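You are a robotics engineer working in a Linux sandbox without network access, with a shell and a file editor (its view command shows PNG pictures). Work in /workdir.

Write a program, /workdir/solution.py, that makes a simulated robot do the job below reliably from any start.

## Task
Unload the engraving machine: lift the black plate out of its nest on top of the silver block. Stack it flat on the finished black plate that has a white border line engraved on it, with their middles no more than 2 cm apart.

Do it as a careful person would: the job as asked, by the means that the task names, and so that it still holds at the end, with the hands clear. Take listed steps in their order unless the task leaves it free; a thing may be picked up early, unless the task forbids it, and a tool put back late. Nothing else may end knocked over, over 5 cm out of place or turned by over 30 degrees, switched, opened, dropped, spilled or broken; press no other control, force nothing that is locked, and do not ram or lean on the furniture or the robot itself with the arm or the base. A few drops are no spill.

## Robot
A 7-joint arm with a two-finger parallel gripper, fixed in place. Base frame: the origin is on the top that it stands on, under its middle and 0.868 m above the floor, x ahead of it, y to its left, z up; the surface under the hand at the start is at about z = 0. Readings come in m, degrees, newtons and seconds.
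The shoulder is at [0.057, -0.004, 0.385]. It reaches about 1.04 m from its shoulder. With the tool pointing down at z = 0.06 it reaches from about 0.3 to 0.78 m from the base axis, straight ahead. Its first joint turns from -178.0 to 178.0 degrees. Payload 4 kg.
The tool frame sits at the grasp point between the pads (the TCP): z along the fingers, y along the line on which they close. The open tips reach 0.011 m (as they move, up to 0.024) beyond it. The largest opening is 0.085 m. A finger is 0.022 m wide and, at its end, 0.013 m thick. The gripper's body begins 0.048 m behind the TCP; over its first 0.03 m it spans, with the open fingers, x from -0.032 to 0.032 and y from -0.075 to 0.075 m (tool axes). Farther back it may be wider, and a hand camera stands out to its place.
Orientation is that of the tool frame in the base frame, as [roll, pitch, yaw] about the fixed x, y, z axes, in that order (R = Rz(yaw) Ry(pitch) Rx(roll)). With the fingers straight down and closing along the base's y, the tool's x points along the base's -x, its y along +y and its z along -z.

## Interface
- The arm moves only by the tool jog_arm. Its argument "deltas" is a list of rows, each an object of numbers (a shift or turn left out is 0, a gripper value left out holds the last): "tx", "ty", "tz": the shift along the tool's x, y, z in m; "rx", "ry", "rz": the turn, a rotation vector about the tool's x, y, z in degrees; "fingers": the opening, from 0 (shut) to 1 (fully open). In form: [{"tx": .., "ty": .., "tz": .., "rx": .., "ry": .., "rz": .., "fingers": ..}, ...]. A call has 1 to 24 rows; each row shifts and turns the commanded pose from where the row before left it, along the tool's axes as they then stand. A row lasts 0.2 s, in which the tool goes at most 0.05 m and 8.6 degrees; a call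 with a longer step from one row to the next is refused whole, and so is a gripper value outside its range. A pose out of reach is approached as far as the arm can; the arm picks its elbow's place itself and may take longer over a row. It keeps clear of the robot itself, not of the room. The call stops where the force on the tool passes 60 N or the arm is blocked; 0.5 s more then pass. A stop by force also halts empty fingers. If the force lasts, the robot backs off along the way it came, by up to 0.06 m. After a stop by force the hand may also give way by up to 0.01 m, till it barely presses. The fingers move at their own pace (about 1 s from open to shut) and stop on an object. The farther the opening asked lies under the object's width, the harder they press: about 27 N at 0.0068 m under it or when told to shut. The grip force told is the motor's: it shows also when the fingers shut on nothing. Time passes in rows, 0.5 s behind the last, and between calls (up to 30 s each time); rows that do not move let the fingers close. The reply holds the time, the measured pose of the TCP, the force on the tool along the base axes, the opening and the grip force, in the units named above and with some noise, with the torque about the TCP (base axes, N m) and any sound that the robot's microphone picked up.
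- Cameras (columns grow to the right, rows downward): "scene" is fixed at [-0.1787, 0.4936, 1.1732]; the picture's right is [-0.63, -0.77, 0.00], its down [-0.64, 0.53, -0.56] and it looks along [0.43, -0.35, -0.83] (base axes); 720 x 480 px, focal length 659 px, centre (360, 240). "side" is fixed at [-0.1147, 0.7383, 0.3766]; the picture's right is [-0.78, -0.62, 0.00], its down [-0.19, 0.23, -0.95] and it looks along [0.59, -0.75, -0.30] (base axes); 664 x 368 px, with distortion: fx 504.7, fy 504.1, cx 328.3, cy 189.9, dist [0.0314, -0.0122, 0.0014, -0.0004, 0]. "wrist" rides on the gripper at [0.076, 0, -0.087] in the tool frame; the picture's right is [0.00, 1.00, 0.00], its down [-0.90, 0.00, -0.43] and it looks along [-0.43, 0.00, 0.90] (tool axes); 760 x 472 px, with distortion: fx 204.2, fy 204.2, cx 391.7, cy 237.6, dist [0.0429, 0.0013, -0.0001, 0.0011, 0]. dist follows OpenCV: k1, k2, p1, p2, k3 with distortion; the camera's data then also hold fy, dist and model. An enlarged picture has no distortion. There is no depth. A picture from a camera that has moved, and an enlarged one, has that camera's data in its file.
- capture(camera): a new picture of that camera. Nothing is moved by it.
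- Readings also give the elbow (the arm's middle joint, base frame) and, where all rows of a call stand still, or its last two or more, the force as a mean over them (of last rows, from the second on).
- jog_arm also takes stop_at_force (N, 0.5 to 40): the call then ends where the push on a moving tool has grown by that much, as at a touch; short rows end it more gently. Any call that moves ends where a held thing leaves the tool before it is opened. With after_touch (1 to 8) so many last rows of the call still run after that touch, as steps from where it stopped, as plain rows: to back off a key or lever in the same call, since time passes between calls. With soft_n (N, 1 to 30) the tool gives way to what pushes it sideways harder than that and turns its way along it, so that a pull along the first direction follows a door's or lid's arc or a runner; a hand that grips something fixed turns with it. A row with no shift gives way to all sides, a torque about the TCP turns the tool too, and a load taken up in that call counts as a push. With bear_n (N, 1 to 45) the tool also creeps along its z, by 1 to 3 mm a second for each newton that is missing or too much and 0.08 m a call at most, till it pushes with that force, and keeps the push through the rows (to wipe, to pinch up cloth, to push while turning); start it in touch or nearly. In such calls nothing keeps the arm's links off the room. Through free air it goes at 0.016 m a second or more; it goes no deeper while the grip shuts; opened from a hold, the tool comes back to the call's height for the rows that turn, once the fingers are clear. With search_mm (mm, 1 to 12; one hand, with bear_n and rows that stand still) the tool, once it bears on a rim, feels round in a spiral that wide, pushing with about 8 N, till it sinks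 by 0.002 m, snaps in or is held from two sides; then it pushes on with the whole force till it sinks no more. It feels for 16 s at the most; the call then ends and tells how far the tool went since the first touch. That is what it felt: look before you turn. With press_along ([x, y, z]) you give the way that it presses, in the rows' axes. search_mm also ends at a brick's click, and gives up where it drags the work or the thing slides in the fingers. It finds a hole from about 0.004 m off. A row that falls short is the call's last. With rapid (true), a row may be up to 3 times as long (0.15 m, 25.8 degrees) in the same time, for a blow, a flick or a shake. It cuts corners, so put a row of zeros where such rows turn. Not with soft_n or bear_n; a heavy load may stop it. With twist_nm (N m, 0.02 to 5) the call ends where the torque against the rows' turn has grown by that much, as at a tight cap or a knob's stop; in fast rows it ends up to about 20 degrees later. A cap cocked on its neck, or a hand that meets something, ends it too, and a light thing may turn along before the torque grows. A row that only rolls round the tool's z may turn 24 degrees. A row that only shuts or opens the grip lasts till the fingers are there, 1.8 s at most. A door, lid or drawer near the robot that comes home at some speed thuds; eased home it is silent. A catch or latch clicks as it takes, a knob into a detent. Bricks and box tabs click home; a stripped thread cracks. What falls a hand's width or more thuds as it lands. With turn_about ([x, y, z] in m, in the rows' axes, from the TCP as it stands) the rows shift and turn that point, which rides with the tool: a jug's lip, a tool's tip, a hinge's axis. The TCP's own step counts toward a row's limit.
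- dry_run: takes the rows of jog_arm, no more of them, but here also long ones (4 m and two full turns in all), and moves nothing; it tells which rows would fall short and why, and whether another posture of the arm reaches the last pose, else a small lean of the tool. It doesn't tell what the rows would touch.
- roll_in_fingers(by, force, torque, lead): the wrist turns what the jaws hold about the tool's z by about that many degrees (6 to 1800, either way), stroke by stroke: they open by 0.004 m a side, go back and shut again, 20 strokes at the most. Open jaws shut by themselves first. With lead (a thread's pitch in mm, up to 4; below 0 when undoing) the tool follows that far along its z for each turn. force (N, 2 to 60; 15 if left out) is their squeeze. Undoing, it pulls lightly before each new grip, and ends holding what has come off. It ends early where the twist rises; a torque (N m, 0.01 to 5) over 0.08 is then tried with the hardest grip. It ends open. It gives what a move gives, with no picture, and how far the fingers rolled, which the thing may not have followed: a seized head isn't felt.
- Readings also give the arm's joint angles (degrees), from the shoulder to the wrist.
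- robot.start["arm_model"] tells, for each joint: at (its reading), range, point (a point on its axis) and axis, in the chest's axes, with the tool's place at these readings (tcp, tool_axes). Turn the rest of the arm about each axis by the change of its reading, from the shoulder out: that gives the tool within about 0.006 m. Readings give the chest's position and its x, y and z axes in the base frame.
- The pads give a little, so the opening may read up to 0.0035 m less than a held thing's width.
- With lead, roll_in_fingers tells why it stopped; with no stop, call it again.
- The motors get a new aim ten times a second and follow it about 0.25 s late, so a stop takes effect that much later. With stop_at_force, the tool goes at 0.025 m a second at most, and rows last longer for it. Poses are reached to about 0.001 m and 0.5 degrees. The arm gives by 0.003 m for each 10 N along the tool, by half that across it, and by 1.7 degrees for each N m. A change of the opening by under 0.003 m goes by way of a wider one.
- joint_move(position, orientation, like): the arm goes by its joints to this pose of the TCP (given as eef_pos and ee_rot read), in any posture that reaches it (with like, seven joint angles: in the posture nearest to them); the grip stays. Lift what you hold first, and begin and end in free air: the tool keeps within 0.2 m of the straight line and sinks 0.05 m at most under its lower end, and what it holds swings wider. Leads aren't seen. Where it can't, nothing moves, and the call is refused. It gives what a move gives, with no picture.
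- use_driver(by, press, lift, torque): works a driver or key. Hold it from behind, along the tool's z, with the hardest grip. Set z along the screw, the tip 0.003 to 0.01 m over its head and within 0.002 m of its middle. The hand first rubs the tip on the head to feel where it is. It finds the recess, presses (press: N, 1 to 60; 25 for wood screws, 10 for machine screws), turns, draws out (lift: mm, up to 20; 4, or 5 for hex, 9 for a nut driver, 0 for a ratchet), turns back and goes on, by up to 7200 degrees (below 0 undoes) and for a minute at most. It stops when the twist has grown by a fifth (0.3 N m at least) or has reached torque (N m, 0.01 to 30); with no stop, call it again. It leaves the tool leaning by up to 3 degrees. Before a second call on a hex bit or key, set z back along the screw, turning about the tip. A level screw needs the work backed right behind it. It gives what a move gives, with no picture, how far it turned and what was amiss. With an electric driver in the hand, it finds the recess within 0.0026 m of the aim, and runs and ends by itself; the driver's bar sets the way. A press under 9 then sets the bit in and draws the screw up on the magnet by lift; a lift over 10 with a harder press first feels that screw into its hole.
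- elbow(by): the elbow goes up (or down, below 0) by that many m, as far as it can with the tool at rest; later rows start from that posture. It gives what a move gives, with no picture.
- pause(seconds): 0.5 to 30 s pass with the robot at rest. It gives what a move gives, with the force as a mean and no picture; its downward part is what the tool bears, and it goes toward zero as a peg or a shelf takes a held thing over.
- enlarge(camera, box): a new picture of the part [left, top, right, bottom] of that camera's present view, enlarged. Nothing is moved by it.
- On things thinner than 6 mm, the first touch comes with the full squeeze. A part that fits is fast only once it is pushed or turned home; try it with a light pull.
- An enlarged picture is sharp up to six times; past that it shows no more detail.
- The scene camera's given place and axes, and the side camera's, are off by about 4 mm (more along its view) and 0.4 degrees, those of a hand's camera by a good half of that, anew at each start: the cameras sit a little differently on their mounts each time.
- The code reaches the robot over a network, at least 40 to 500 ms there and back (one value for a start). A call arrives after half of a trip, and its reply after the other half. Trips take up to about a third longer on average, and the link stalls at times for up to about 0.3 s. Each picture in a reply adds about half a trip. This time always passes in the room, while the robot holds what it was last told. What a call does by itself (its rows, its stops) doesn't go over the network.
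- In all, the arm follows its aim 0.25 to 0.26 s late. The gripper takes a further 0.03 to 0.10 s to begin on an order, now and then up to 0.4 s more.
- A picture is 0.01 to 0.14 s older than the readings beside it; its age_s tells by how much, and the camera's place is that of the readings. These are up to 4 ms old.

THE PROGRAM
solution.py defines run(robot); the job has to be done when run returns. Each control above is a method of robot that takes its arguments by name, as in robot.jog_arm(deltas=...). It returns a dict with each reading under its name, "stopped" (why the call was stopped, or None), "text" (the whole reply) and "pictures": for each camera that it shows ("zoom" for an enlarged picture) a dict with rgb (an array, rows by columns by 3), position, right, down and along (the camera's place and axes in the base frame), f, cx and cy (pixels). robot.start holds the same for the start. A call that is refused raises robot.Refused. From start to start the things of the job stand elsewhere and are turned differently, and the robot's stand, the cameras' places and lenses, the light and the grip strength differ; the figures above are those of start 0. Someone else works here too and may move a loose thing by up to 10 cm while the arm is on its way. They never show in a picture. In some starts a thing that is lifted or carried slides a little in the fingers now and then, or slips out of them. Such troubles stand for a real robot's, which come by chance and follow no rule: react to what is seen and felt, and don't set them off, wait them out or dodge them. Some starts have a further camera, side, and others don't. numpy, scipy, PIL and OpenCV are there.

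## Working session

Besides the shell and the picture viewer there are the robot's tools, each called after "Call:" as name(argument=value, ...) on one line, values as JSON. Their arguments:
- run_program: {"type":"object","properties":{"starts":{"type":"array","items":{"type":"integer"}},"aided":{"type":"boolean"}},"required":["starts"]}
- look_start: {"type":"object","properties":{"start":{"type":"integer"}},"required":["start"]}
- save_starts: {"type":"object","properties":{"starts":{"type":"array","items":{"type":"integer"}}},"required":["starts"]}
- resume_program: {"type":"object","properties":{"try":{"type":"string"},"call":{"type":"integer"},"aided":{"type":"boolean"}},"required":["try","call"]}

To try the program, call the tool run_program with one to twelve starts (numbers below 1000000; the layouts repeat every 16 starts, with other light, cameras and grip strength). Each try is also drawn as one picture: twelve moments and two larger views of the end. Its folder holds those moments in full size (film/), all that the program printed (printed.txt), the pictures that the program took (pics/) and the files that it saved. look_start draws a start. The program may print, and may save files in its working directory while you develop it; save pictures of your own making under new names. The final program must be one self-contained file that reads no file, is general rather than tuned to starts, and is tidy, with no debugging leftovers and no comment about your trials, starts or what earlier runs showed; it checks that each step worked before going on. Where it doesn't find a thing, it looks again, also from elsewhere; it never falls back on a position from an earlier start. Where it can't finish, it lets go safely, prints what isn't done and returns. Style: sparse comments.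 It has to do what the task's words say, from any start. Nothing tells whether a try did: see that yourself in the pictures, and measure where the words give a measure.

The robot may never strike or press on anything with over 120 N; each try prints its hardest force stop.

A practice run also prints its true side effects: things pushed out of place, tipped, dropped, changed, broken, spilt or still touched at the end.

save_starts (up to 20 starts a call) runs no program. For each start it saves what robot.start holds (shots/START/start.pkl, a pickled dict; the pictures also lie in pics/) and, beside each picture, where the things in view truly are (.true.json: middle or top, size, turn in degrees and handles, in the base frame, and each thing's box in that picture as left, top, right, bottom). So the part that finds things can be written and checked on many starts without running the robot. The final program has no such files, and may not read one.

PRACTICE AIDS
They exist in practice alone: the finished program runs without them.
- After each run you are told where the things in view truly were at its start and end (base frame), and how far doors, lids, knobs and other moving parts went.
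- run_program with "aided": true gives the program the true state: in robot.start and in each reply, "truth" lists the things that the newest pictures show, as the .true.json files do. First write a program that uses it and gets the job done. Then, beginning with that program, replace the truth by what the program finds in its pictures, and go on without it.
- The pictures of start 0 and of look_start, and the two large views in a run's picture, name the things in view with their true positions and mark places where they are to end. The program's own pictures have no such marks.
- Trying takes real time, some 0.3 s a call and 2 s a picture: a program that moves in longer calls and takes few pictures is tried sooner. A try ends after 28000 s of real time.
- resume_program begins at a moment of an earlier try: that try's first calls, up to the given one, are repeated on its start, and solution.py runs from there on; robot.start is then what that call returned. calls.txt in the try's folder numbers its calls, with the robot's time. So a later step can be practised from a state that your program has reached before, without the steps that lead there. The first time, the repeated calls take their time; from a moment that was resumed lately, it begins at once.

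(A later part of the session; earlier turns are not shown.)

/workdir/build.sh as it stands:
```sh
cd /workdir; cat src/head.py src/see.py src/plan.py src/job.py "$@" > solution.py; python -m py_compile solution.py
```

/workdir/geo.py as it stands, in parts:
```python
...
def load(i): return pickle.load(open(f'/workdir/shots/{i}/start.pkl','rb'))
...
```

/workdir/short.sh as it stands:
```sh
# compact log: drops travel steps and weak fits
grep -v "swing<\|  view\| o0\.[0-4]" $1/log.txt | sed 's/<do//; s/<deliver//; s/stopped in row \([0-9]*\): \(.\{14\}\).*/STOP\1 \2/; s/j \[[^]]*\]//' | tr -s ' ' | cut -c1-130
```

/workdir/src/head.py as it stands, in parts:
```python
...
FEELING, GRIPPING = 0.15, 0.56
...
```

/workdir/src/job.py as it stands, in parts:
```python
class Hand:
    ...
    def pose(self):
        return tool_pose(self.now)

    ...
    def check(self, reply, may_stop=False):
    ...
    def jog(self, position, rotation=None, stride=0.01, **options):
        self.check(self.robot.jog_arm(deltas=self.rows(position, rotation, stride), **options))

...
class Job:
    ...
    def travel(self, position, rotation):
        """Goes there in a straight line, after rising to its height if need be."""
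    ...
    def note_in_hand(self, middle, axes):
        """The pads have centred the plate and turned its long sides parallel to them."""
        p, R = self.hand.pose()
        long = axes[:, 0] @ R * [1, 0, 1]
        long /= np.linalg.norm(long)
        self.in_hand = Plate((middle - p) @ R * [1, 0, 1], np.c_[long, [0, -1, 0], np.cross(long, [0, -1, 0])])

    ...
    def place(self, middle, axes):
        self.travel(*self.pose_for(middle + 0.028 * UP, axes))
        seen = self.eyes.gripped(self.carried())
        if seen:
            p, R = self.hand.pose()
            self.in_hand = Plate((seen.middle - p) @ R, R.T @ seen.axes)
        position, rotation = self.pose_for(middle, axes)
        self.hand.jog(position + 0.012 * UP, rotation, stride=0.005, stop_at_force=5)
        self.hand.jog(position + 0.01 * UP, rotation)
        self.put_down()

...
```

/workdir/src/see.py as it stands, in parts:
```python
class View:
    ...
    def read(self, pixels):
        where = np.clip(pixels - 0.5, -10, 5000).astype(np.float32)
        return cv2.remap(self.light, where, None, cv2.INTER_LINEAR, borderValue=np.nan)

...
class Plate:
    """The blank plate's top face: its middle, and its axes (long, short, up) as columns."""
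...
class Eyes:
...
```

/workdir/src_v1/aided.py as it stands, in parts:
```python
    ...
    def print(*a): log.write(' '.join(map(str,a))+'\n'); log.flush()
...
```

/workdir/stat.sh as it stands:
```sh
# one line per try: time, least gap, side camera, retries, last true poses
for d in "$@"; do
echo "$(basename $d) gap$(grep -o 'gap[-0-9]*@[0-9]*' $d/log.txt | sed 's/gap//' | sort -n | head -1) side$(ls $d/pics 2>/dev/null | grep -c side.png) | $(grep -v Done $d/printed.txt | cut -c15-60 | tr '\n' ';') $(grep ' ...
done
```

Call:
run_program(starts=[100,101,102,103,104,105,106,107,108,109,110,111], aided=true)

```text
start 100: the program ran to its end; ended at 117 s after 91 calls; force stops 0; side effects: none; picture: runs/018_start100/film.png
truly, at the start (base frame, m): black plate middle [0.79, -0.017, 0.053], turned -135.0 degrees; engraved plate middle [0.304, 0.276, 0.008], turned -135.0 degrees; pendant handwheel middle [0.602, 0.578, 0.197], turned to -0.0 degrees (shut 0.0, open 360.0); outfeed tray middle [0.304, 0.276, 0.007], turned -135.0 degrees; handwheel pendant middle [0.595, 0.582, 0.154], turned -139.0 degrees; axis knob middle [0.583, 0.61, 0.162], turned to -0.0 degrees (shut 0.0, open -135.0); step knob middle [0.561, 0.629, 0.133], turned to -0.0 degrees (shut 0.0, open -90.0); pendant cord middle [0.779, 0.583, 0.197]; sliding guard middle [0.635, 0.275, 0.679], slid to 0.45 (shut 0.0, open 0.45)
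truly, at the end (base frame, m): black plate middle [0.302, 0.275, 0.015], turned -134.0 degrees; engraved plate middle [0.304, 0.276, 0.008], turned -135.0 degrees; outfeed tray middle [0.304, 0.276, 0.007], turned -135.0 degrees; step knob middle [0.561, 0.629, 0.133], turned to -0.0 degrees (shut 0.0, open -90.0); handwheel pendant middle [0.595, 0.582, 0.154], turned -139.0 degrees
truly, parts that move: pendant handwheel turns from 0 (shut) to 360 (open) degrees: -0 at the start, -0 to -0 on the way, -0 at the end; axis knob turns from 0 (shut) to -135 (open) degrees: -0 at the start, -0 to -0 on the way, -0 at the end; step knob turns from 0 (shut) to -90 (open) degrees: -0 at the start, -0 to -0 on the way, -0 at the end; sliding guard slides from 0 (shut) to 450 (open) mm: 450 at the start, 450 to 450 on the way, 450 at the end; machine table slides from 0 (shut) to 228 (open) mm: 0 at the start, 0 to 0 on the way, 0 at the end; spindle head slides from 0 (shut) to 60 (open) mm: -0 at the start, -0 to -0 on the way, -0 at the end; spindle nose turns from 0 (shut) to 360 (open) degrees: 0 at the start, 0 to 0 on the way, 0 at the end
Trying again: the plate slipped in the fingers
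Done: the plate lies on the finished plate.

start 101: the program ran to its end; ended at 114 s after 63 calls; force stops 0; side effects: none; picture: runs/018_start101/film.png
truly, at the start (base frame, m): black plate middle [0.79, -0.017, 0.053], turned -135.0 degrees; engraved plate middle [0.245, 0.25, 0.008], turned -135.0 degrees; outfeed tray middle [0.245, 0.25, 0.007], turned -135.0 degrees; pendant handwheel middle [0.602, 0.578, 0.197], turned to -0.0 degrees (shut 0.0, open 360.0); handwheel pendant middle [0.595, 0.582, 0.154], turned -139.0 degrees; axis knob middle [0.584, 0.61, 0.162], turned to -0.0 degrees (shut 0.0, open -135.0); step knob middle [0.561, 0.629, 0.133], turned to -0.0 degrees (shut 0.0, open -90.0)
truly, at the end (base frame, m): black plate middle [0.245, 0.25, 0.015], turned -137.0 degrees; engraved plate middle [0.244, 0.25, 0.008], turned -135.0 degrees; outfeed tray middle [0.245, 0.25, 0.007], turned -135.0 degrees
truly, parts that move: pendant handwheel turns from 0 (shut) to 360 (open) degrees: -0 at the start, -0 to -0 on the way, -0 at the end; axis knob turns from 0 (shut) to -135 (open) degrees: -0 at the start, -0 to -0 on the way, -0 at the end; step knob turns from 0 (shut) to -90 (open) degrees: -0 at the start, -0 to -0 on the way, -0 at the end; machine table slides from 0 (shut) to 228 (open) mm: 0 at the start, 0 to 0 on the way, 0 at the end; spindle head slides from 0 (shut) to 60 (open) mm: -0 at the start, -0 to -0 on the way, -0 at the end; spindle nose turns from 0 (shut) to 360 (open) degrees: 0 at the start, 0 to 0 on the way, 0 at the end
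Done: the plate lies on the finished plate.

start 102: the program ran to its end; ended at 98 s after 62 calls; force stops 0; side effects: none; picture: runs/018_start102/film.png
truly, at the start (base frame, m): black plate middle [0.826, 0.018, 0.053], turned -135.0 degrees; engraved plate middle [0.321, 0.245, 0.008], turned -135.0 degrees; outfeed tray middle [0.321, 0.245, 0.007], turned -135.0 degrees; pendant handwheel middle [0.637, 0.613, 0.197], turned to -0.0 degrees (shut 0.0, open 360.0); axis knob middle [0.619, 0.645, 0.162], turned to -0.0 degrees (shut 0.0, open -135.0)
truly, at the end (base frame, m): black plate middle [0.32, 0.244, 0.015], turned -135.0 degrees; engraved plate middle [0.32, 0.244, 0.008], turned -135.0 degrees; outfeed tray middle [0.321, 0.245, 0.007], turned -135.0 degrees
truly, parts that move: pendant handwheel turns from 0 (shut) to 360 (open) degrees: -0 at the start, -0 to -0 on the way, -0 at the end; axis knob turns from 0 (shut) to -135 (open) degrees: -0 at the start, -0 to -0 on the way, -0 at the end; machine table slides from 0 (shut) to 228 (open) mm: 0 at the start, 0 to 0 on the way, 0 at the end; spindle nose turns from 0 (shut) to 360 (open) degrees: 0 at the start, 0 to 0 on the way, 0 at the end; spindle head slides from 0 (shut) to 60 (open) mm: -0 at the start, -0 to -0 on the way, -0 at the end
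Done: the plate lies on the finished plate.

start 103: the program ran to its end; ended at 103 s after 68 calls; force stops 0; side effects: none; picture: runs/018_start103/film.png
truly, at the start (base frame, m): black plate middle [0.861, 0.054, 0.053], turned -135.0 degrees; engraved plate middle [0.297, 0.339, 0.008], turned -135.0 degrees; outfeed tray middle [0.297, 0.339, 0.007], turned -135.0 degrees; pendant handwheel middle [0.672, 0.649, 0.197], turned to -0.0 degrees (shut 0.0, open 360.0); handwheel pendant middle [0.666, 0.653, 0.154], turned -139.0 degrees; axis knob middle [0.654, 0.681, 0.162], turned to -0.0 degrees (shut 0.0, open -135.0); step knob middle [0.631, 0.7, 0.133], turned to -0.0 degrees (shut 0.0, open -90.0)
truly, at the end (base frame, m): black plate middle [0.296, 0.34, 0.015], turned -135.0 degrees; engraved plate middle [0.297, 0.339, 0.008], turned -135.0 degrees; outfeed tray middle [0.297, 0.339, 0.007], turned -135.0 degrees
truly, parts that move: pendant handwheel turns from 0 (shut) to 360 (open) degrees: -0 at the start, -0 to -0 on the way, -0 at the end; axis knob turns from 0 (shut) to -135 (open) degrees: -0 at the start, -0 to -0 on the way, -0 at the end; step knob turns from 0 (shut) to -90 (open) degrees: -0 at the start, -0 to -0 on the way, -0 at the end; machine table slides from 0 (shut) to 228 (open) mm: 0 at the start, 0 to 0 on the way, 0 at the end; spindle nose turns from 0 (shut) to 360 (open) degrees: 0 at the start, 0 to 0 on the way, 0 at the end; spindle head slides from 0 (shut) to 60 (open) mm: -0 at the start, -0 to -0 on the way, -0 at the end
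Done: the plate lies on the finished plate.

start 104: the program ran to its end; ended at 110 s after 63 calls; force stops 0; side effects: none; picture: runs/018_start104/film.png
truly, at the start (base frame, m): black plate middle [0.861, 0.124, 0.053], turned -135.0 degrees; engraved plate middle [0.355, 0.397, 0.008], turned -135.0 degrees; infeed tray middle [0.263, -0.02, 0.007], turned -135.0 degrees; buffer tray middle [0.348, -0.204, 0.007], turned -135.0 degrees; program dial middle [0.436, -0.365, 0.205], turned to 0.0 degrees (shut 0.0, open -120.0); start button middle [0.447, -0.362, 0.1], slid to -0.0 (shut 0.0, open 0.004); feed dial middle [0.369, -0.432, 0.205], turned to -60.0 degrees (shut 0.0, open -120.0); hold button middle [0.408, -0.401, 0.1], slid to -0.0 (shut 0.0, open 0.004); engraving bit middle [0.219, -0.361, 0.032], turned -135.0 degrees; reset button middle [0.369, -0.44, 0.1], slid to -0.0 (shut 0.0, open 0.004)
truly, at the end (base frame, m): black plate middle [0.349, 0.401, 0.015], turned -135.0 degrees; engraved plate middle [0.355, 0.397, 0.008], turned -135.0 degrees; outfeed tray middle [0.355, 0.397, 0.007], turned -135.0 degrees
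truly, parts that move: program dial turns from 0 (shut) to -120 (open) degrees: 0 at the start, 0 to 0 on the way, 0 at the end; start button slides from 0 (shut) to 4 (open) mm: -0 at the start, -0 to -0 on the way, -0 at the end; feed dial turns from 0 (shut) to -120 (open) degrees: -60 at the start, -60 to -60 on the way, -60 at the end; hold button slides from 0 (shut) to 4 (open) mm: -0 at the start, -0 to -0 on the way, -0 at the end; reset button slides from 0 (shut) to 4 (open) mm: -0 at the start, -0 to -0 on the way, -0 at the end; pendant handwheel turns from 0 (shut) to 360 (open) degrees: -0 at the start, -0 to -0 on the way, -0 at the end; axis knob turns from 0 (shut) to -135 (open) degrees: -0 at the start, -0 to -0 on the way, -0 at the end; step knob turns from 0 (shut) to -90 (open) degrees: -0 at the start, -0 to -0 on the way, -0 at the end
Done: the plate lies on the finished plate.

start 105: the program ran to its end; ended at 113 s after 62 calls; force stops 0; side effects: none; picture: runs/018_start105/film.png
truly, at the start (base frame, m): black plate middle [0.861, 0.054, 0.053], turned -135.0 degrees; engraved plate middle [0.358, 0.33, 0.008], turned -135.0 degrees; outfeed tray middle [0.358, 0.33, 0.007], turned -135.0 degrees
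truly, at the end (base frame, m): black plate middle [0.357, 0.329, 0.015], turned -135.0 degrees; engraved plate middle [0.357, 0.33, 0.008], turned -135.0 degrees; outfeed tray middle [0.358, 0.33, 0.007], turned -135.0 degrees
truly, parts that move: machine table slides from 0 (shut) to 228 (open) mm: 0 at the start, 0 to 0 on the way, 0 at the end; spindle nose turns from 0 (shut) to 360 (open) degrees: 0 at the start, 0 to 0 on the way, 0 at the end; spindle head slides from 0 (shut) to 60 (open) mm: -0 at the start, -0 to -0 on the way, -0 at the end
Done: the plate lies on the finished plate.

start 106: the program ran to its end; ended at 114 s after 68 calls; force stops 0; side effects: none; picture: runs/018_start106/film.png
truly, at the start (base frame, m): black plate middle [0.79, -0.017, 0.053], turned -135.0 degrees; engraved plate middle [0.235, 0.26, 0.008], turned -135.0 degrees; outfeed tray middle [0.235, 0.26, 0.007], turned -135.0 degrees; pendant handwheel middle [0.602, 0.578, 0.197], turned to -0.0 degrees (shut 0.0, open 360.0); handwheel pendant middle [0.595, 0.582, 0.154], turned -139.0 degrees; axis knob middle [0.584, 0.61, 0.162], turned to -0.0 degrees (shut 0.0, open -135.0); step knob middle [0.561, 0.629, 0.133], turned to -0.0 degrees (shut 0.0, open -90.0)
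truly, at the end (base frame, m): black plate middle [0.235, 0.26, 0.015], turned -136.0 degrees; engraved plate middle [0.235, 0.26, 0.008], turned -135.0 degrees; outfeed tray middle [0.235, 0.26, 0.007], turned -135.0 degrees
truly, parts that move: pendant handwheel turns from 0 (shut) to 360 (open) degrees: -0 at the start, -0 to -0 on the way, -0 at the end; axis knob turns from 0 (shut) to -135 (open) degrees: -0 at the start, -0 to -0 on the way, -0 at the end; step knob turns from 0 (shut) to -90 (open) degrees: -0 at the start, -0 to -0 on the way, -0 at the end; machine table slides from 0 (shut) to 228 (open) mm: 0 at the start, 0 to 0 on the way, 0 at the end; spindle nose turns from 0 (shut) to 360 (open) degrees: 0 at the start, 0 to 0 on the way, 0 at the end; spindle head slides from 0 (shut) to 60 (open) mm: -0 at the start, -0 to -0 on the way, -0 at the end
Done: the plate lies on the finished plate.

start 107: the program ran to its end; ended at 91 s after 67 calls; force stops 0; side effects: none; picture: runs/018_start107/film.png
truly, at the start (base frame, m): black plate middle [0.79, -0.017, 0.053], turned -135.0 degrees; engraved plate middle [0.306, 0.278, 0.008], turned -135.0 degrees; outfeed tray middle [0.306, 0.278, 0.007], turned -135.0 degrees; pendant handwheel middle [0.602, 0.578, 0.197], turned to -0.0 degrees (shut 0.0, open 360.0); handwheel pendant middle [0.595, 0.582, 0.154], turned -139.0 degrees; axis knob middle [0.584, 0.61, 0.162], turned to -0.0 degrees (shut 0.0, open -135.0); step knob middle [0.561, 0.629, 0.133], turned to -0.0 degrees (shut 0.0, open -90.0)
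truly, at the end (base frame, m): black plate middle [0.303, 0.276, 0.015], turned -135.0 degrees; engraved plate middle [0.306, 0.278, 0.008], turned -135.0 degrees; outfeed tray middle [0.306, 0.278, 0.007], turned -135.0 degrees; handwheel pendant middle [0.595, 0.582, 0.154], turned -139.0 degrees; axis knob middle [0.584, 0.61, 0.162], turned to -0.0 degrees (shut 0.0, open -135.0)
truly, parts that move: pendant handwheel turns from 0 (shut) to 360 (open) degrees: -0 at the start, -0 to -0 on the way, -0 at the end; axis knob turns from 0 (shut) to -135 (open) degrees: -0 at the start, -0 to -0 on the way, -0 at the end; step knob turns from 0 (shut) to -90 (open) degrees: -0 at the start, -0 to -0 on the way, -0 at the end; machine table slides from 0 (shut) to 228 (open) mm: 0 at the start, 0 to 0 on the way, 0 at the end; spindle head slides from 0 (shut) to 60 (open) mm: -0 at the start, -0 to -0 on the way, -0 at the end; spindle nose turns from 0 (shut) to 360 (open) degrees: 0 at the start, 0 to 0 on the way, 0 at the end
Done: the plate lies on the finished plate.

start 108: the program ran to its end; ended at 99 s after 63 calls; force stops 0; side effects: none; picture: runs/018_start108/film.png
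truly, at the start (base frame, m): black plate middle [0.755, -0.053, 0.053], turned -135.0 degrees; engraved plate middle [0.255, 0.227, 0.008], turned -135.0 degrees; outfeed tray middle [0.255, 0.227, 0.007], turned -135.0 degrees; pendant handwheel middle [0.566, 0.543, 0.197], turned to -0.0 degrees (shut 0.0, open 360.0); handwheel pendant middle [0.56, 0.546, 0.154], turned -139.0 degrees; axis knob middle [0.548, 0.575, 0.162], turned to -0.0 degrees (shut 0.0, open -135.0); step knob middle [0.526, 0.594, 0.133], turned to -0.0 degrees (shut 0.0, open -90.0); sliding guard middle [0.6, 0.239, 0.679], slid to 0.45 (shut 0.0, open 0.45); pendant cord middle [0.744, 0.548, 0.197]
truly, at the end (base frame, m): black plate middle [0.256, 0.224, 0.015], turned -135.0 degrees; engraved plate middle [0.255, 0.227, 0.008], turned -135.0 degrees; outfeed tray middle [0.255, 0.227, 0.007], turned -135.0 degrees
truly, parts that move: pendant handwheel turns from 0 (shut) to 360 (open) degrees: -0 at the start, -0 to -0 on the way, -0 at the end; axis knob turns from 0 (shut) to -135 (open) degrees: -0 at the start, -0 to -0 on the way, -0 at the end; step knob turns from 0 (shut) to -90 (open) degrees: -0 at the start, -0 to -0 on the way, -0 at the end; sliding guard slides from 0 (shut) to 450 (open) mm: 450 at the start, 450 to 450 on the way, 450 at the end; machine table slides from 0 (shut) to 228 (open) mm: 0 at the start, 0 to 0 on the way, 0 at the end; spindle nose turns from 0 (shut) to 360 (open) degrees: 0 at the start, 0 to 0 on the way, 0 at the end; spindle head slides from 0 (shut) to 60 (open) mm: -0 at the start, -0 to -0 on the way, -0 at the end
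Done: the plate lies on the finished plate.

start 109: the program ran to its end; ended at 105 s after 62 calls; force stops 0; side effects: none; picture: runs/018_start109/film.png
truly, at the start (base frame, m): black plate middle [0.79, -0.017, 0.053], turned -135.0 degrees; engraved plate middle [0.301, 0.272, 0.008], turned -135.0 degrees; outfeed tray middle [0.301, 0.272, 0.007], turned -135.0 degrees; handwheel pendant middle [0.595, 0.582, 0.154], turned -139.0 degrees; axis knob middle [0.584, 0.61, 0.162], turned to -0.0 degrees (shut 0.0, open -135.0); step knob middle [0.561, 0.629, 0.133], turned to -0.0 degrees (shut 0.0, open -90.0)
truly, at the end (base frame, m): black plate middle [0.303, 0.271, 0.015], turned -135.0 degrees; engraved plate middle [0.302, 0.272, 0.008], turned -135.0 degrees; outfeed tray middle [0.301, 0.272, 0.007], turned -135.0 degrees
truly, parts that move: axis knob turns from 0 (shut) to -135 (open) degrees: -0 at the start, -0 to -0 on the way, -0 at the end; step knob turns from 0 (shut) to -90 (open) degrees: -0 at the start, -0 to -0 on the way, -0 at the end; machine table slides from 0 (shut) to 228 (open) mm: 0 at the start, 0 to 0 on the way, 0 at the end; spindle nose turns from 0 (shut) to 360 (open) degrees: 0 at the start, 0 to 0 on the way, 0 at the end; spindle head slides from 0 (shut) to 60 (open) mm: -0 at the start, -0 to -0 on the way, -0 at the end
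Done: the plate lies on the finished plate.

start 110: the program ran to its end; ended at 98 s after 67 calls; force stops 0; side effects: none; picture: runs/018_start110/film.png
truly, at the start (base frame, m): black plate middle [0.755, -0.053, 0.053], turned -135.0 degrees; engraved plate middle [0.255, 0.227, 0.008], turned -135.0 degrees; pendant handwheel middle [0.566, 0.543, 0.197], turned to -0.0 degrees (shut 0.0, open 360.0); handwheel pendant middle [0.56, 0.546, 0.154], turned -139.0 degrees; axis knob middle [0.548, 0.575, 0.162], turned to -0.0 degrees (shut 0.0, open -135.0); step knob middle [0.525, 0.594, 0.133], turned to -0.0 degrees (shut 0.0, open -90.0); pendant cord middle [0.744, 0.548, 0.197]; outfeed tray middle [0.255, 0.227, 0.007], turned -135.0 degrees; sliding guard middle [0.6, 0.239, 0.679], slid to 0.45 (shut 0.0, open 0.45)
truly, at the end (base frame, m): black plate middle [0.255, 0.226, 0.015], turned -135.0 degrees; engraved plate middle [0.255, 0.226, 0.008], turned -135.0 degrees; outfeed tray middle [0.255, 0.227, 0.007], turned -135.0 degrees
truly, parts that move: pendant handwheel turns from 0 (shut) to 360 (open) degrees: -0 at the start, -0 to -0 on the way, -0 at the end; axis knob turns from 0 (shut) to -135 (open) degrees: -0 at the start, -0 to -0 on the way, -0 at the end; step knob turns from 0 (shut) to -90 (open) degrees: -0 at the start, -0 to -0 on the way, -0 at the end; sliding guard slides from 0 (shut) to 450 (open) mm: 450 at the start, 450 to 450 on the way, 450 at the end; machine table slides from 0 (shut) to 228 (open) mm: 0 at the start, 0 to 0 on the way, 0 at the end; spindle head slides from 0 (shut) to 60 (open) mm: -0 at the start, -0 to -0 on the way, -0 at the end; spindle nose turns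 from 0 (shut) to 360 (open) degrees: 0 at the start, 0 to 0 on the way, 0 at the end
Done: the plate lies on the finished plate.

start 111: the program ran to its end; ended at 153 s after 105 calls; force stops 0; side effects: none; picture: runs/018_start111/film.png
truly, at the start (base frame, m): black plate middle [0.79, -0.017, 0.053], turned -135.0 degrees; engraved plate middle [0.3, 0.272, 0.008], turned -135.0 degrees; outfeed tray middle [0.3, 0.272, 0.007], turned -135.0 degrees; pendant handwheel middle [0.602, 0.578, 0.197], turned to -0.0 degrees (shut 0.0, open 360.0); handwheel pendant middle [0.595, 0.582, 0.154], turned -139.0 degrees; axis knob middle [0.583, 0.61, 0.162], turned to -0.0 degrees (shut 0.0, open -135.0); step knob middle [0.561, 0.629, 0.133], turned to -0.0 degrees (shut 0.0, open -90.0)
truly, at the end (base frame, m): black plate middle [0.298, 0.272, 0.015], turned -135.0 degrees; engraved plate middle [0.3, 0.27, 0.008], turned -135.0 degrees; outfeed tray middle [0.3, 0.272, 0.007], turned -135.0 degrees; handwheel pendant middle [0.595, 0.582, 0.154], turned -139.0 degrees
truly, parts that move: pendant handwheel turns from 0 (shut) to 360 (open) degrees: -0 at the start, -0 to -0 on the way, -0 at the end; axis knob turns from 0 (shut) to -135 (open) degrees: -0 at the start, -0 to -0 on the way, -0 at the end; step knob turns from 0 (shut) to -90 (open) degrees: -0 at the start, -0 to -0 on the way, -0 at the end; machine table slides from 0 (shut) to 228 (open) mm: 0 at the start, 0 to 0 on the way, 0 at the end; spindle nose turns from 0 (shut) to 360 (open) degrees: 0 at the start, 0 to 0 on the way, 0 at the end; spindle head slides from 0 (shut) to 60 (open) mm: -0 at the start, -0 to -0 on the way, -0 at the end
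Trying again: the plate slipped in the fingers
Trying again: the plate slipped in the fingers
Done: the plate lies on the finished plate.
```

```bash
cd /workdir; sh stat.sh runs/018_* | cut -c1-40 | tr '\n' ' '; echo; sh short.sh runs/018_start100 | sed -n '/touch<lift/,$p' | grep -v "fingers<feel\|jog<feel\|jog<pick" | head -28; echo ======; sh short.sh runs/018_start111 | sed -n '/touch<lift/,$p' | grep -v "fingers<feel\|jog<feel\|jog<pick"| head -70
```

```text
018_start100 gap42@10 side1 | the plate  018_start101 gap37@10 side1 |   [-574.2  018_start102 gap41@0 side1 |   [-517.6 - 018_start103 gap43@0 side1 |   [-601.7 - 018_start104 gap38@2 side1 |   [-557.9 - 018_start105 gap42@0 side1 |   [-550.8 - 018_start106 gap15@10 side2 |   [-588.3  018_start107 gap44@0 side2 |   [-551.5 - 018_start108 gap8@10 side1 |   [-548.7 - 018_start109 gap41@0 side1 |   [-548. -1 018_start110 gap10@10 side1 |   [-550.8  018_start111 gap37@0 side1 | the plate s 
55.1 touch<lift<pick [-3.9 -0.1 78.3] gap67@0 F [ 0.8 -0.2 -1.2] w 0.0601 22.0 
 TRUE black plate [ 0. 0. 72.] -135.0 0
 gripped [ 1.6 0.2 74.4] y135.3 t0.3 o0.57 l0.06 s0.93 guess [ 2. -0. 76.3]
57.9 jog<leave_machine [-164.5 3. 79.9] gap101@10 F [-0.6 -0.4 0.7] w 0.047 0.2 STOP8 the held thing
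 TRUE black plate [-46.7 -0. 53. ] -135.0 2
60.4 fingers<find_blank [-162.3 0.4 79.4] gap102@10 F [ 0.4 -0.4 -0.2] w 0.0853 0.1 
61.7 jog<travel<face [-162.1 0.8 114.6] gap73@0 F [-0.1 0.6 0.2] w 0.0853 0.1 
 fit Pla [-46.1 0.3 54.9] y135.1 t2.0 o0.81 l0.00 s1.00
 fit Pla [-46.1 0.4 55. ] y135.1 t2.1 o0.72 l0.00 s1.00
 fit Fal [-46.1 0.3 54.8] y135.1 t2.0 o0.83 l0.00 s1.00
 fit Fal [-46.1 0.3 54.9] y135.1 t2.0 o0.85 l0.00 s1.00
 fit Fal [-46. 0.5 54.9] y135.0 t2.1 o0.75 l0.00 s1.00
76.7 touch<feel_face<pick [-50.6 1.1 81.6] gap79@0 F [1.2 0.9 0.3] w 0.0126 0.1 STOP13 the force on t
83.7 fingers<pick [-51.1 -0.2 60.2] gap96@0 F [-0.8 0.4 0.7] w 0.0599 22.3 
85.0 touch<lift<pick [-51.3 -0.4 78.9] gap79@0 F [ 0. -0.6 -1.4] w 0.0599 22.6 
 TRUE black plate [-47.4 -0.7 72. ] -135.0 2
 gripped [-47.7 -0.3 75.3] y135.5 t3.3 o0.52 l0.04 s0.90 guess [-46.2 -0.4 75.5]
88.8 jog<leave_machine [-348.9 0.8 77.9] gap49@10 F [ 0.8 -0.5 0. ] w 0.0599 21.7 
 TRUE black plate [-344.4 0.7 69. ] -135.0 5
 TRUE black plate [-408.7 -4.2 65. ] -135.0 6
 TRUE black plate [-471.6 -9.2 61. ] -135.0 5
 TRUE black plate [-533.9 -14.8 56. ] -135.0 5
 TRUE black plate [-598.2 -21.2 52. ] -135.0 5
 fit Fin [-549.3 -137.6 9.5] y135.1 t0.2 o1.00 l1.00 s1.00
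 TRUE black plate [-574.9 -79.9 52. ] -135.0 5
 TRUE black plate [-550.1 -137.2 51. ] -135.0 5
 gripped [-548.8 -137.4 51.3] y134.7 t7.0 o0.52 l0.05 s0.95 guess [-549. -137.7 55.9]
102.4 jog<place [-553.7 -138.2 43.9] gap64@10 F [ 0.3 -0. -1. ] w 0.0599 22.4 
======
58.0 touch<lift<pick [-6.6 -0.6 78.3] gap69@0 F [0.1 0.5 0. ] w 0.0604 0.0 
 TRUE black plate [-0. -1.4 54. ] -135.0 3
60.1 touch<put_down<lift [-7. -0.5 78.6] gap69@0 F [0.6 0.3 1. ] w 0.0477 0.3 STOP1 the held thing
 TRUE black plate [-0. -7.1 54. ] -135.0 3
62.7 fingers<find_blank [-6.9 -0.3 78.6] gap69@0 F [-0.4 -0.3 1.3] w 0.085 0.0 
64.2 jog<travel<face [ -6.7 -0.1 115.5] gap37@0 F [0.1 0.4 0.1] w 0.085 0.0 
 fit Pla [-1.6 -7.2 56.9] y134.4 t2.9 o0.89 l0.00 s1.00
 fit Pla [-1.6 -7.3 56.8] y134.4 t2.9 o0.89 l0.00 s1.00
78.1 touch<feel_face<pick [-7.1 -7.2 82.6] gap65@0 F [0.3 0.7 0.9] w 0.0125 0.1 STOP14 the force on t
85.4 fingers<pick [-6.3 0.2 60.2] gap75@4 F [ 0.4 0.7 -0.1] w 0.0602 31.0 
 TRUE black plate [ 0. 0. 53.] -135.0 1
86.8 touch<lift<pick [-6.4 -0.1 81.3] gap65@0 F [ 0.2 -0.1 -0.5] w 0.0481 0.1 
 TRUE black plate [ 0. 0. 53.] -135.0 0
89.5 fingers<find_blank [-6.4 -0.1 80.6] gap66@0 F [-0.1 -0.1 0. ] w 0.0847 0.0 
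91.0 jog<travel<face [ -6.4 0.2 115.4] gap39@0 F [-0.1 -0.7 -0.2] w 0.0852 0.1 
 fit Pla [-1.8 -0.5 55.5] y134.8 t0.2 o0.88 l0.00 s1.00
 fit Pla [-1.8 -0.4 55.5] y134.8 t0.2 o0.88 l0.00 s1.00
106.7 touch<feel_face<pick [-5.7 -0.4 81. ] gap67@0 F [-0.4 -0.1 1. ] w 0.0131 0.1 STOP15 the force on t
 TRUE black plate [ 0. 0. 52.] -135.0 0
 TRUE black plate [ 0. 0. 53.] -135.0 0
113.8 fingers<pick [-7.1 0.1 58.8] gap76@4 F [-0.6 -0.1 0.3] w 0.0601 30.9 
115.3 touch<lift<pick [-6.2 0.7 78.9] gap68@0 F [-0.4 -0.8 -0.6] w 0.0601 31.0 
 TRUE black plate [ 0.7 0.7 72. ] -135.0 0
 gripped [ 8.9 0.8 77.1] y135.2 t2.1 o0.55 l0.22 s0.98 guess [-1. 0.7 76.3]
119.8 jog<leave_machine [-352.4 -1.8 79.7] gap48@10 F [-0.3 -0.3 -2.7] w 0.0601 30.4 
 TRUE black plate [-345.1 -1.4 72. ] -135.0 2
 TRUE black plate [-407.3 -7.1 69. ] -135.0 2
 TRUE black plate [-469.5 -12.7 65. ] -135.0 2
 TRUE black plate [-531. -19.1 61. ] -135.0 2
 TRUE black plate [-593.3 -24.7 58. ] -135.0 2
 fit Fin [-553.6 -142.7 10.8] y134.8 t0.2 o1.00 l1.00 s1.00
 TRUE black plate [-572. -84.1 52. ] -135.0 5
 TRUE black plate [-551.5 -142.8 50. ] -135.0 5
 gripped [-552.6 -142.6 51.8] y134.7 t4.0 o0.71 l0.02 s0.96 guess [-553.5 -142.9 58.2]
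136.0 jog<place [-559.3 -142. 44.5] gap56@10 F [ 0.6 0.1 -0.7] w 0.0601 30.2 
 TRUE black plate [-552.3 -142.1 33. ] -135.0 1
136.9 jog<place [-558.8 -142.8 42.8] gap55@10 F [-0.1 0.6 -0.9] w 0.0601 30.6 
 TRUE black plate [-551.5 -142.8 31. ] -135.0 1
140.7 touch<put_down<place [-559.2 -142.8 31.9] gap50@10 F [-0.3 -0.3 -2.3] w 0.0601 30.7 STOP16 the force on t
 TRUE black plate [-553. -142.8 20. ] -135.0 1
141.8 jog<put_down<place [-558.2 -143.5 33. ] gap50@10 F [-0.1 0.4 -2.2] w 0.0601 31.1 
 TRUE black plate [-551.5 -144.2 22. ] -135.0 1
 TRUE engraved plate [-549.4 -143.5 10. ] -135.0 0
143.0 fingers<put_down<place [-558.1 -143.6 33.1] gap50@10 F [-0.3 0.7 0. ] w 0.0852 0.0 
 TRUE black plate [-552.3 -143.5 15. ] -135.0 0
 TRUE engraved plate [-549.4 -143.5 8. ] -135.0 0
144.5 jog<put_down<place [-558.6 -143.7 72.9] gap50@10 F [0.2 0.2 1. ] w 0.0852 0.1 
145.5 fingers<find_blank [-558.8 -143.5 72.5] gap49@10 F [ 0.2 -0.5 0. ] w 0.0852 0.0 
 fit Pla [-553.5 -144. 17.2] y134.7 t0.3 o1.00 l0.00 s1.00
 fit Pla [-553.5 -144. 17.2] y134.7 t0.3 o1.00 l0.00 s1.00
 fit Fin [-586.5 -143.3 69.8] y134.7 t0.1 o0.71 l0.35 s0.93
```

```bash
cd /workdir; sh short.sh runs/018_start104 | sed -n '/touch<lift/,$p' | head -30
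```

```text
73.0 touch<lift<pick [-6.5 3. 78.9] gap44@2 F [ 0.6 0.7 -1.4] w 0.0598 26.1 
 TRUE black plate [ 0. 2.8 73. ] -135.0 1
78.1 jog<leave_machine [-348.9 0.4 78.3] gap83@10 F [ 0.3 0.1 -0.8] w 0.0598 26.3 
 TRUE black plate [-341.5 0.7 72. ] -135.0 1
 TRUE black plate [-405.2 -12. 70. ] -135.0 1
 TRUE black plate [-468.1 -24. 67. ] -135.0 1
 TRUE black plate [-532.5 -36.1 65. ] -135.0 1
 TRUE black plate [-594.7 -48.8 62. ] -135.0 1
 fit Fin [-553.1 -163.5 12.3] y134.8 t0.2 o1.00 l1.00 s1.00
 TRUE black plate [-572.8 -106.1 59. ] -135.0 1
 TRUE black plate [-550.8 -163.3 56. ] -136.0 1
 gripped [-547.8 -160.6 57.8] y136.0 t3.7 o0.52 l0.00 s1.00 guess [-552.6 -163.3 60.1]
92.3 jog<place [-564.6 -166. 45.1] gap53@10 F [-1. -0.6 -1.1] w 0.0598 25.5 
 TRUE black plate [-557.2 -166.9 40. ] -137.0 5
93.3 jog<place [-564.3 -166.2 43.1] gap53@10 F [-0.1 0.4 -0.8] w 0.0598 25.5 
 TRUE black plate [-556.5 -166.2 38. ] -137.0 5
97.8 touch<put_down<place [-564.3 -166.4 31.6] gap53@10 F [1. 0.1 0.5] w 0.0598 26.1 STOP19 the force on t
 TRUE black plate [-557.2 -166.9 26. ] -137.0 5
98.7 jog<put_down<place [-564.4 -166.9 32.3] gap53@10 F [ 0.3 -0.1 -0.6] w 0.0598 26.0 
 TRUE black plate [-557.2 -166.9 27. ] -137.0 5
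100.1 fingers<put_down<place [-564.6 -166.9 32.7] gap53@10 F [0.2 0.2 0.3] w 0.0852 0.0 
 TRUE black plate [-557.9 -166.2 15. ] -135.0 0
101.8 jog<put_down<place [-565.5 -166.9 73.7] gap52@10 F [ 0.2 -0.4 0.6] w 0.0852 0.2 
102.7 fingers<find_blank [-565.5 -166.9 73.4] gap52@10 F [0.1 0.6 0.4] w 0.0852 0.1 
 fit Pla [-559.2 -165.1 19.3] y135.2 t0.3 o0.97 l0.00 s1.00
 fit Pla [-559.1 -165.1 19.3] y135.2 t0.3 o0.97 l0.00 s1.00
 fit Fin [-590.2 -164.5 70.7] y135.2 t0.5 o0.70 l0.66 s0.95
```

```bash
cd /workdir; python - <<'E'
p='src/job.py'; s=open(p).read()
s=s.replace("""        if seen:
            p, R = self.hand.pose()
            self.in_hand = Plate((seen.middle - p) @ R, R.T @ seen.axes)
""","""        if seen:
            self.note_in_hand(seen.middle, seen.axes)
""")
open(p,'w').write(s)
E
cat > src/devdrop.py <<'E'


# ---- development: let the plate go at a chosen place, to exercise the recovery
import hashlib
_CASES = CASES_HERE
_leave=Job.leave_machine
def _lv(self):
    if _S.get('dropped'): return _leave(self)
    _S['dropped']=True
    key=min(_CASES,key=lambda k:np.linalg.norm(np.array(k)-_S['start']))
    kind,u,v,z=_CASES[key]; print('case',kind,u,v,z)
    if kind=='m': self.hand.jog(self.machine.place(u,v,z),stride=0.028)
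    else:
        _leave(self); self.travel(self.finished.middle*[1,1,0]+self.machine.axes@[u,v,z],self.hand.pose()[1])
    self.robot.jog_arm(deltas=[{'fingers':0.8}]); self.hand.check(self.robot.jog_arm(deltas=[{'fingers':GRIPPING}]))
Job.leave_machine=_lv
_i2=Job.__init__
def _i3(self,robot):
    _i2(self,robot); _S['start']=np.array(robot.start['eef_pos'])
Job.__init__=_i3
E
cat > src/devnoside.py <<'E'


_e=Eyes.__init__
def _e2(self,robot):
    _e(self,robot); self.fixed=['scene']
Eyes.__init__=_e2
E
cat > mkdrop.py <<'E'
import sys,pickle
# usage: start:kind:u:v:z ...
cases={}
for a in sys.argv[1:]:
    s,k,u,v,z=a.split(':'); st=pickle.load(open(f'shots/{s}/start.pkl','rb'))
    cases[tuple(st['eef_pos'])]=(k,float(u)/1000,float(v)/1000,float(z)/1000)
open('src/devdrop_cases.py','w').write(open('src/devdrop.py').read().replace('CASES_HERE',repr(cases)))
print(len(cases))
E
ls shots | tr '\n' ' '; python mkdrop.py 2:m:-62:0:79 3:m:-75:0:79 4:m:-88:0:79 5:m:-105:0:79 6:m:-295:0:79 7:m:-340:0:79 8:t:0:70:65 9:t:0:35:60 10:t:-45:115:62 11:m:-20:22:79; sh build.sh src/devlog.py src/devdrop_cases.py src/devnoside.py
```

```text
0 1 10 11 12 13 14 15 16 17 18 19 2 20 21 22 23 24 25 26 27 28 29 3 30 31 32 33 34 35 36 37 38 39 4 40 41 42 43 44 45 46 47 48 49 5 50 51 52 53 54 55 56 57 58 59 6 60 61 62 63 64 65 66 67 68 69 7 70 71 72 73 74 75 76 77 78 79 8 80 81 82 83 84 85 86 87 88 89 9 90 91 10
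```

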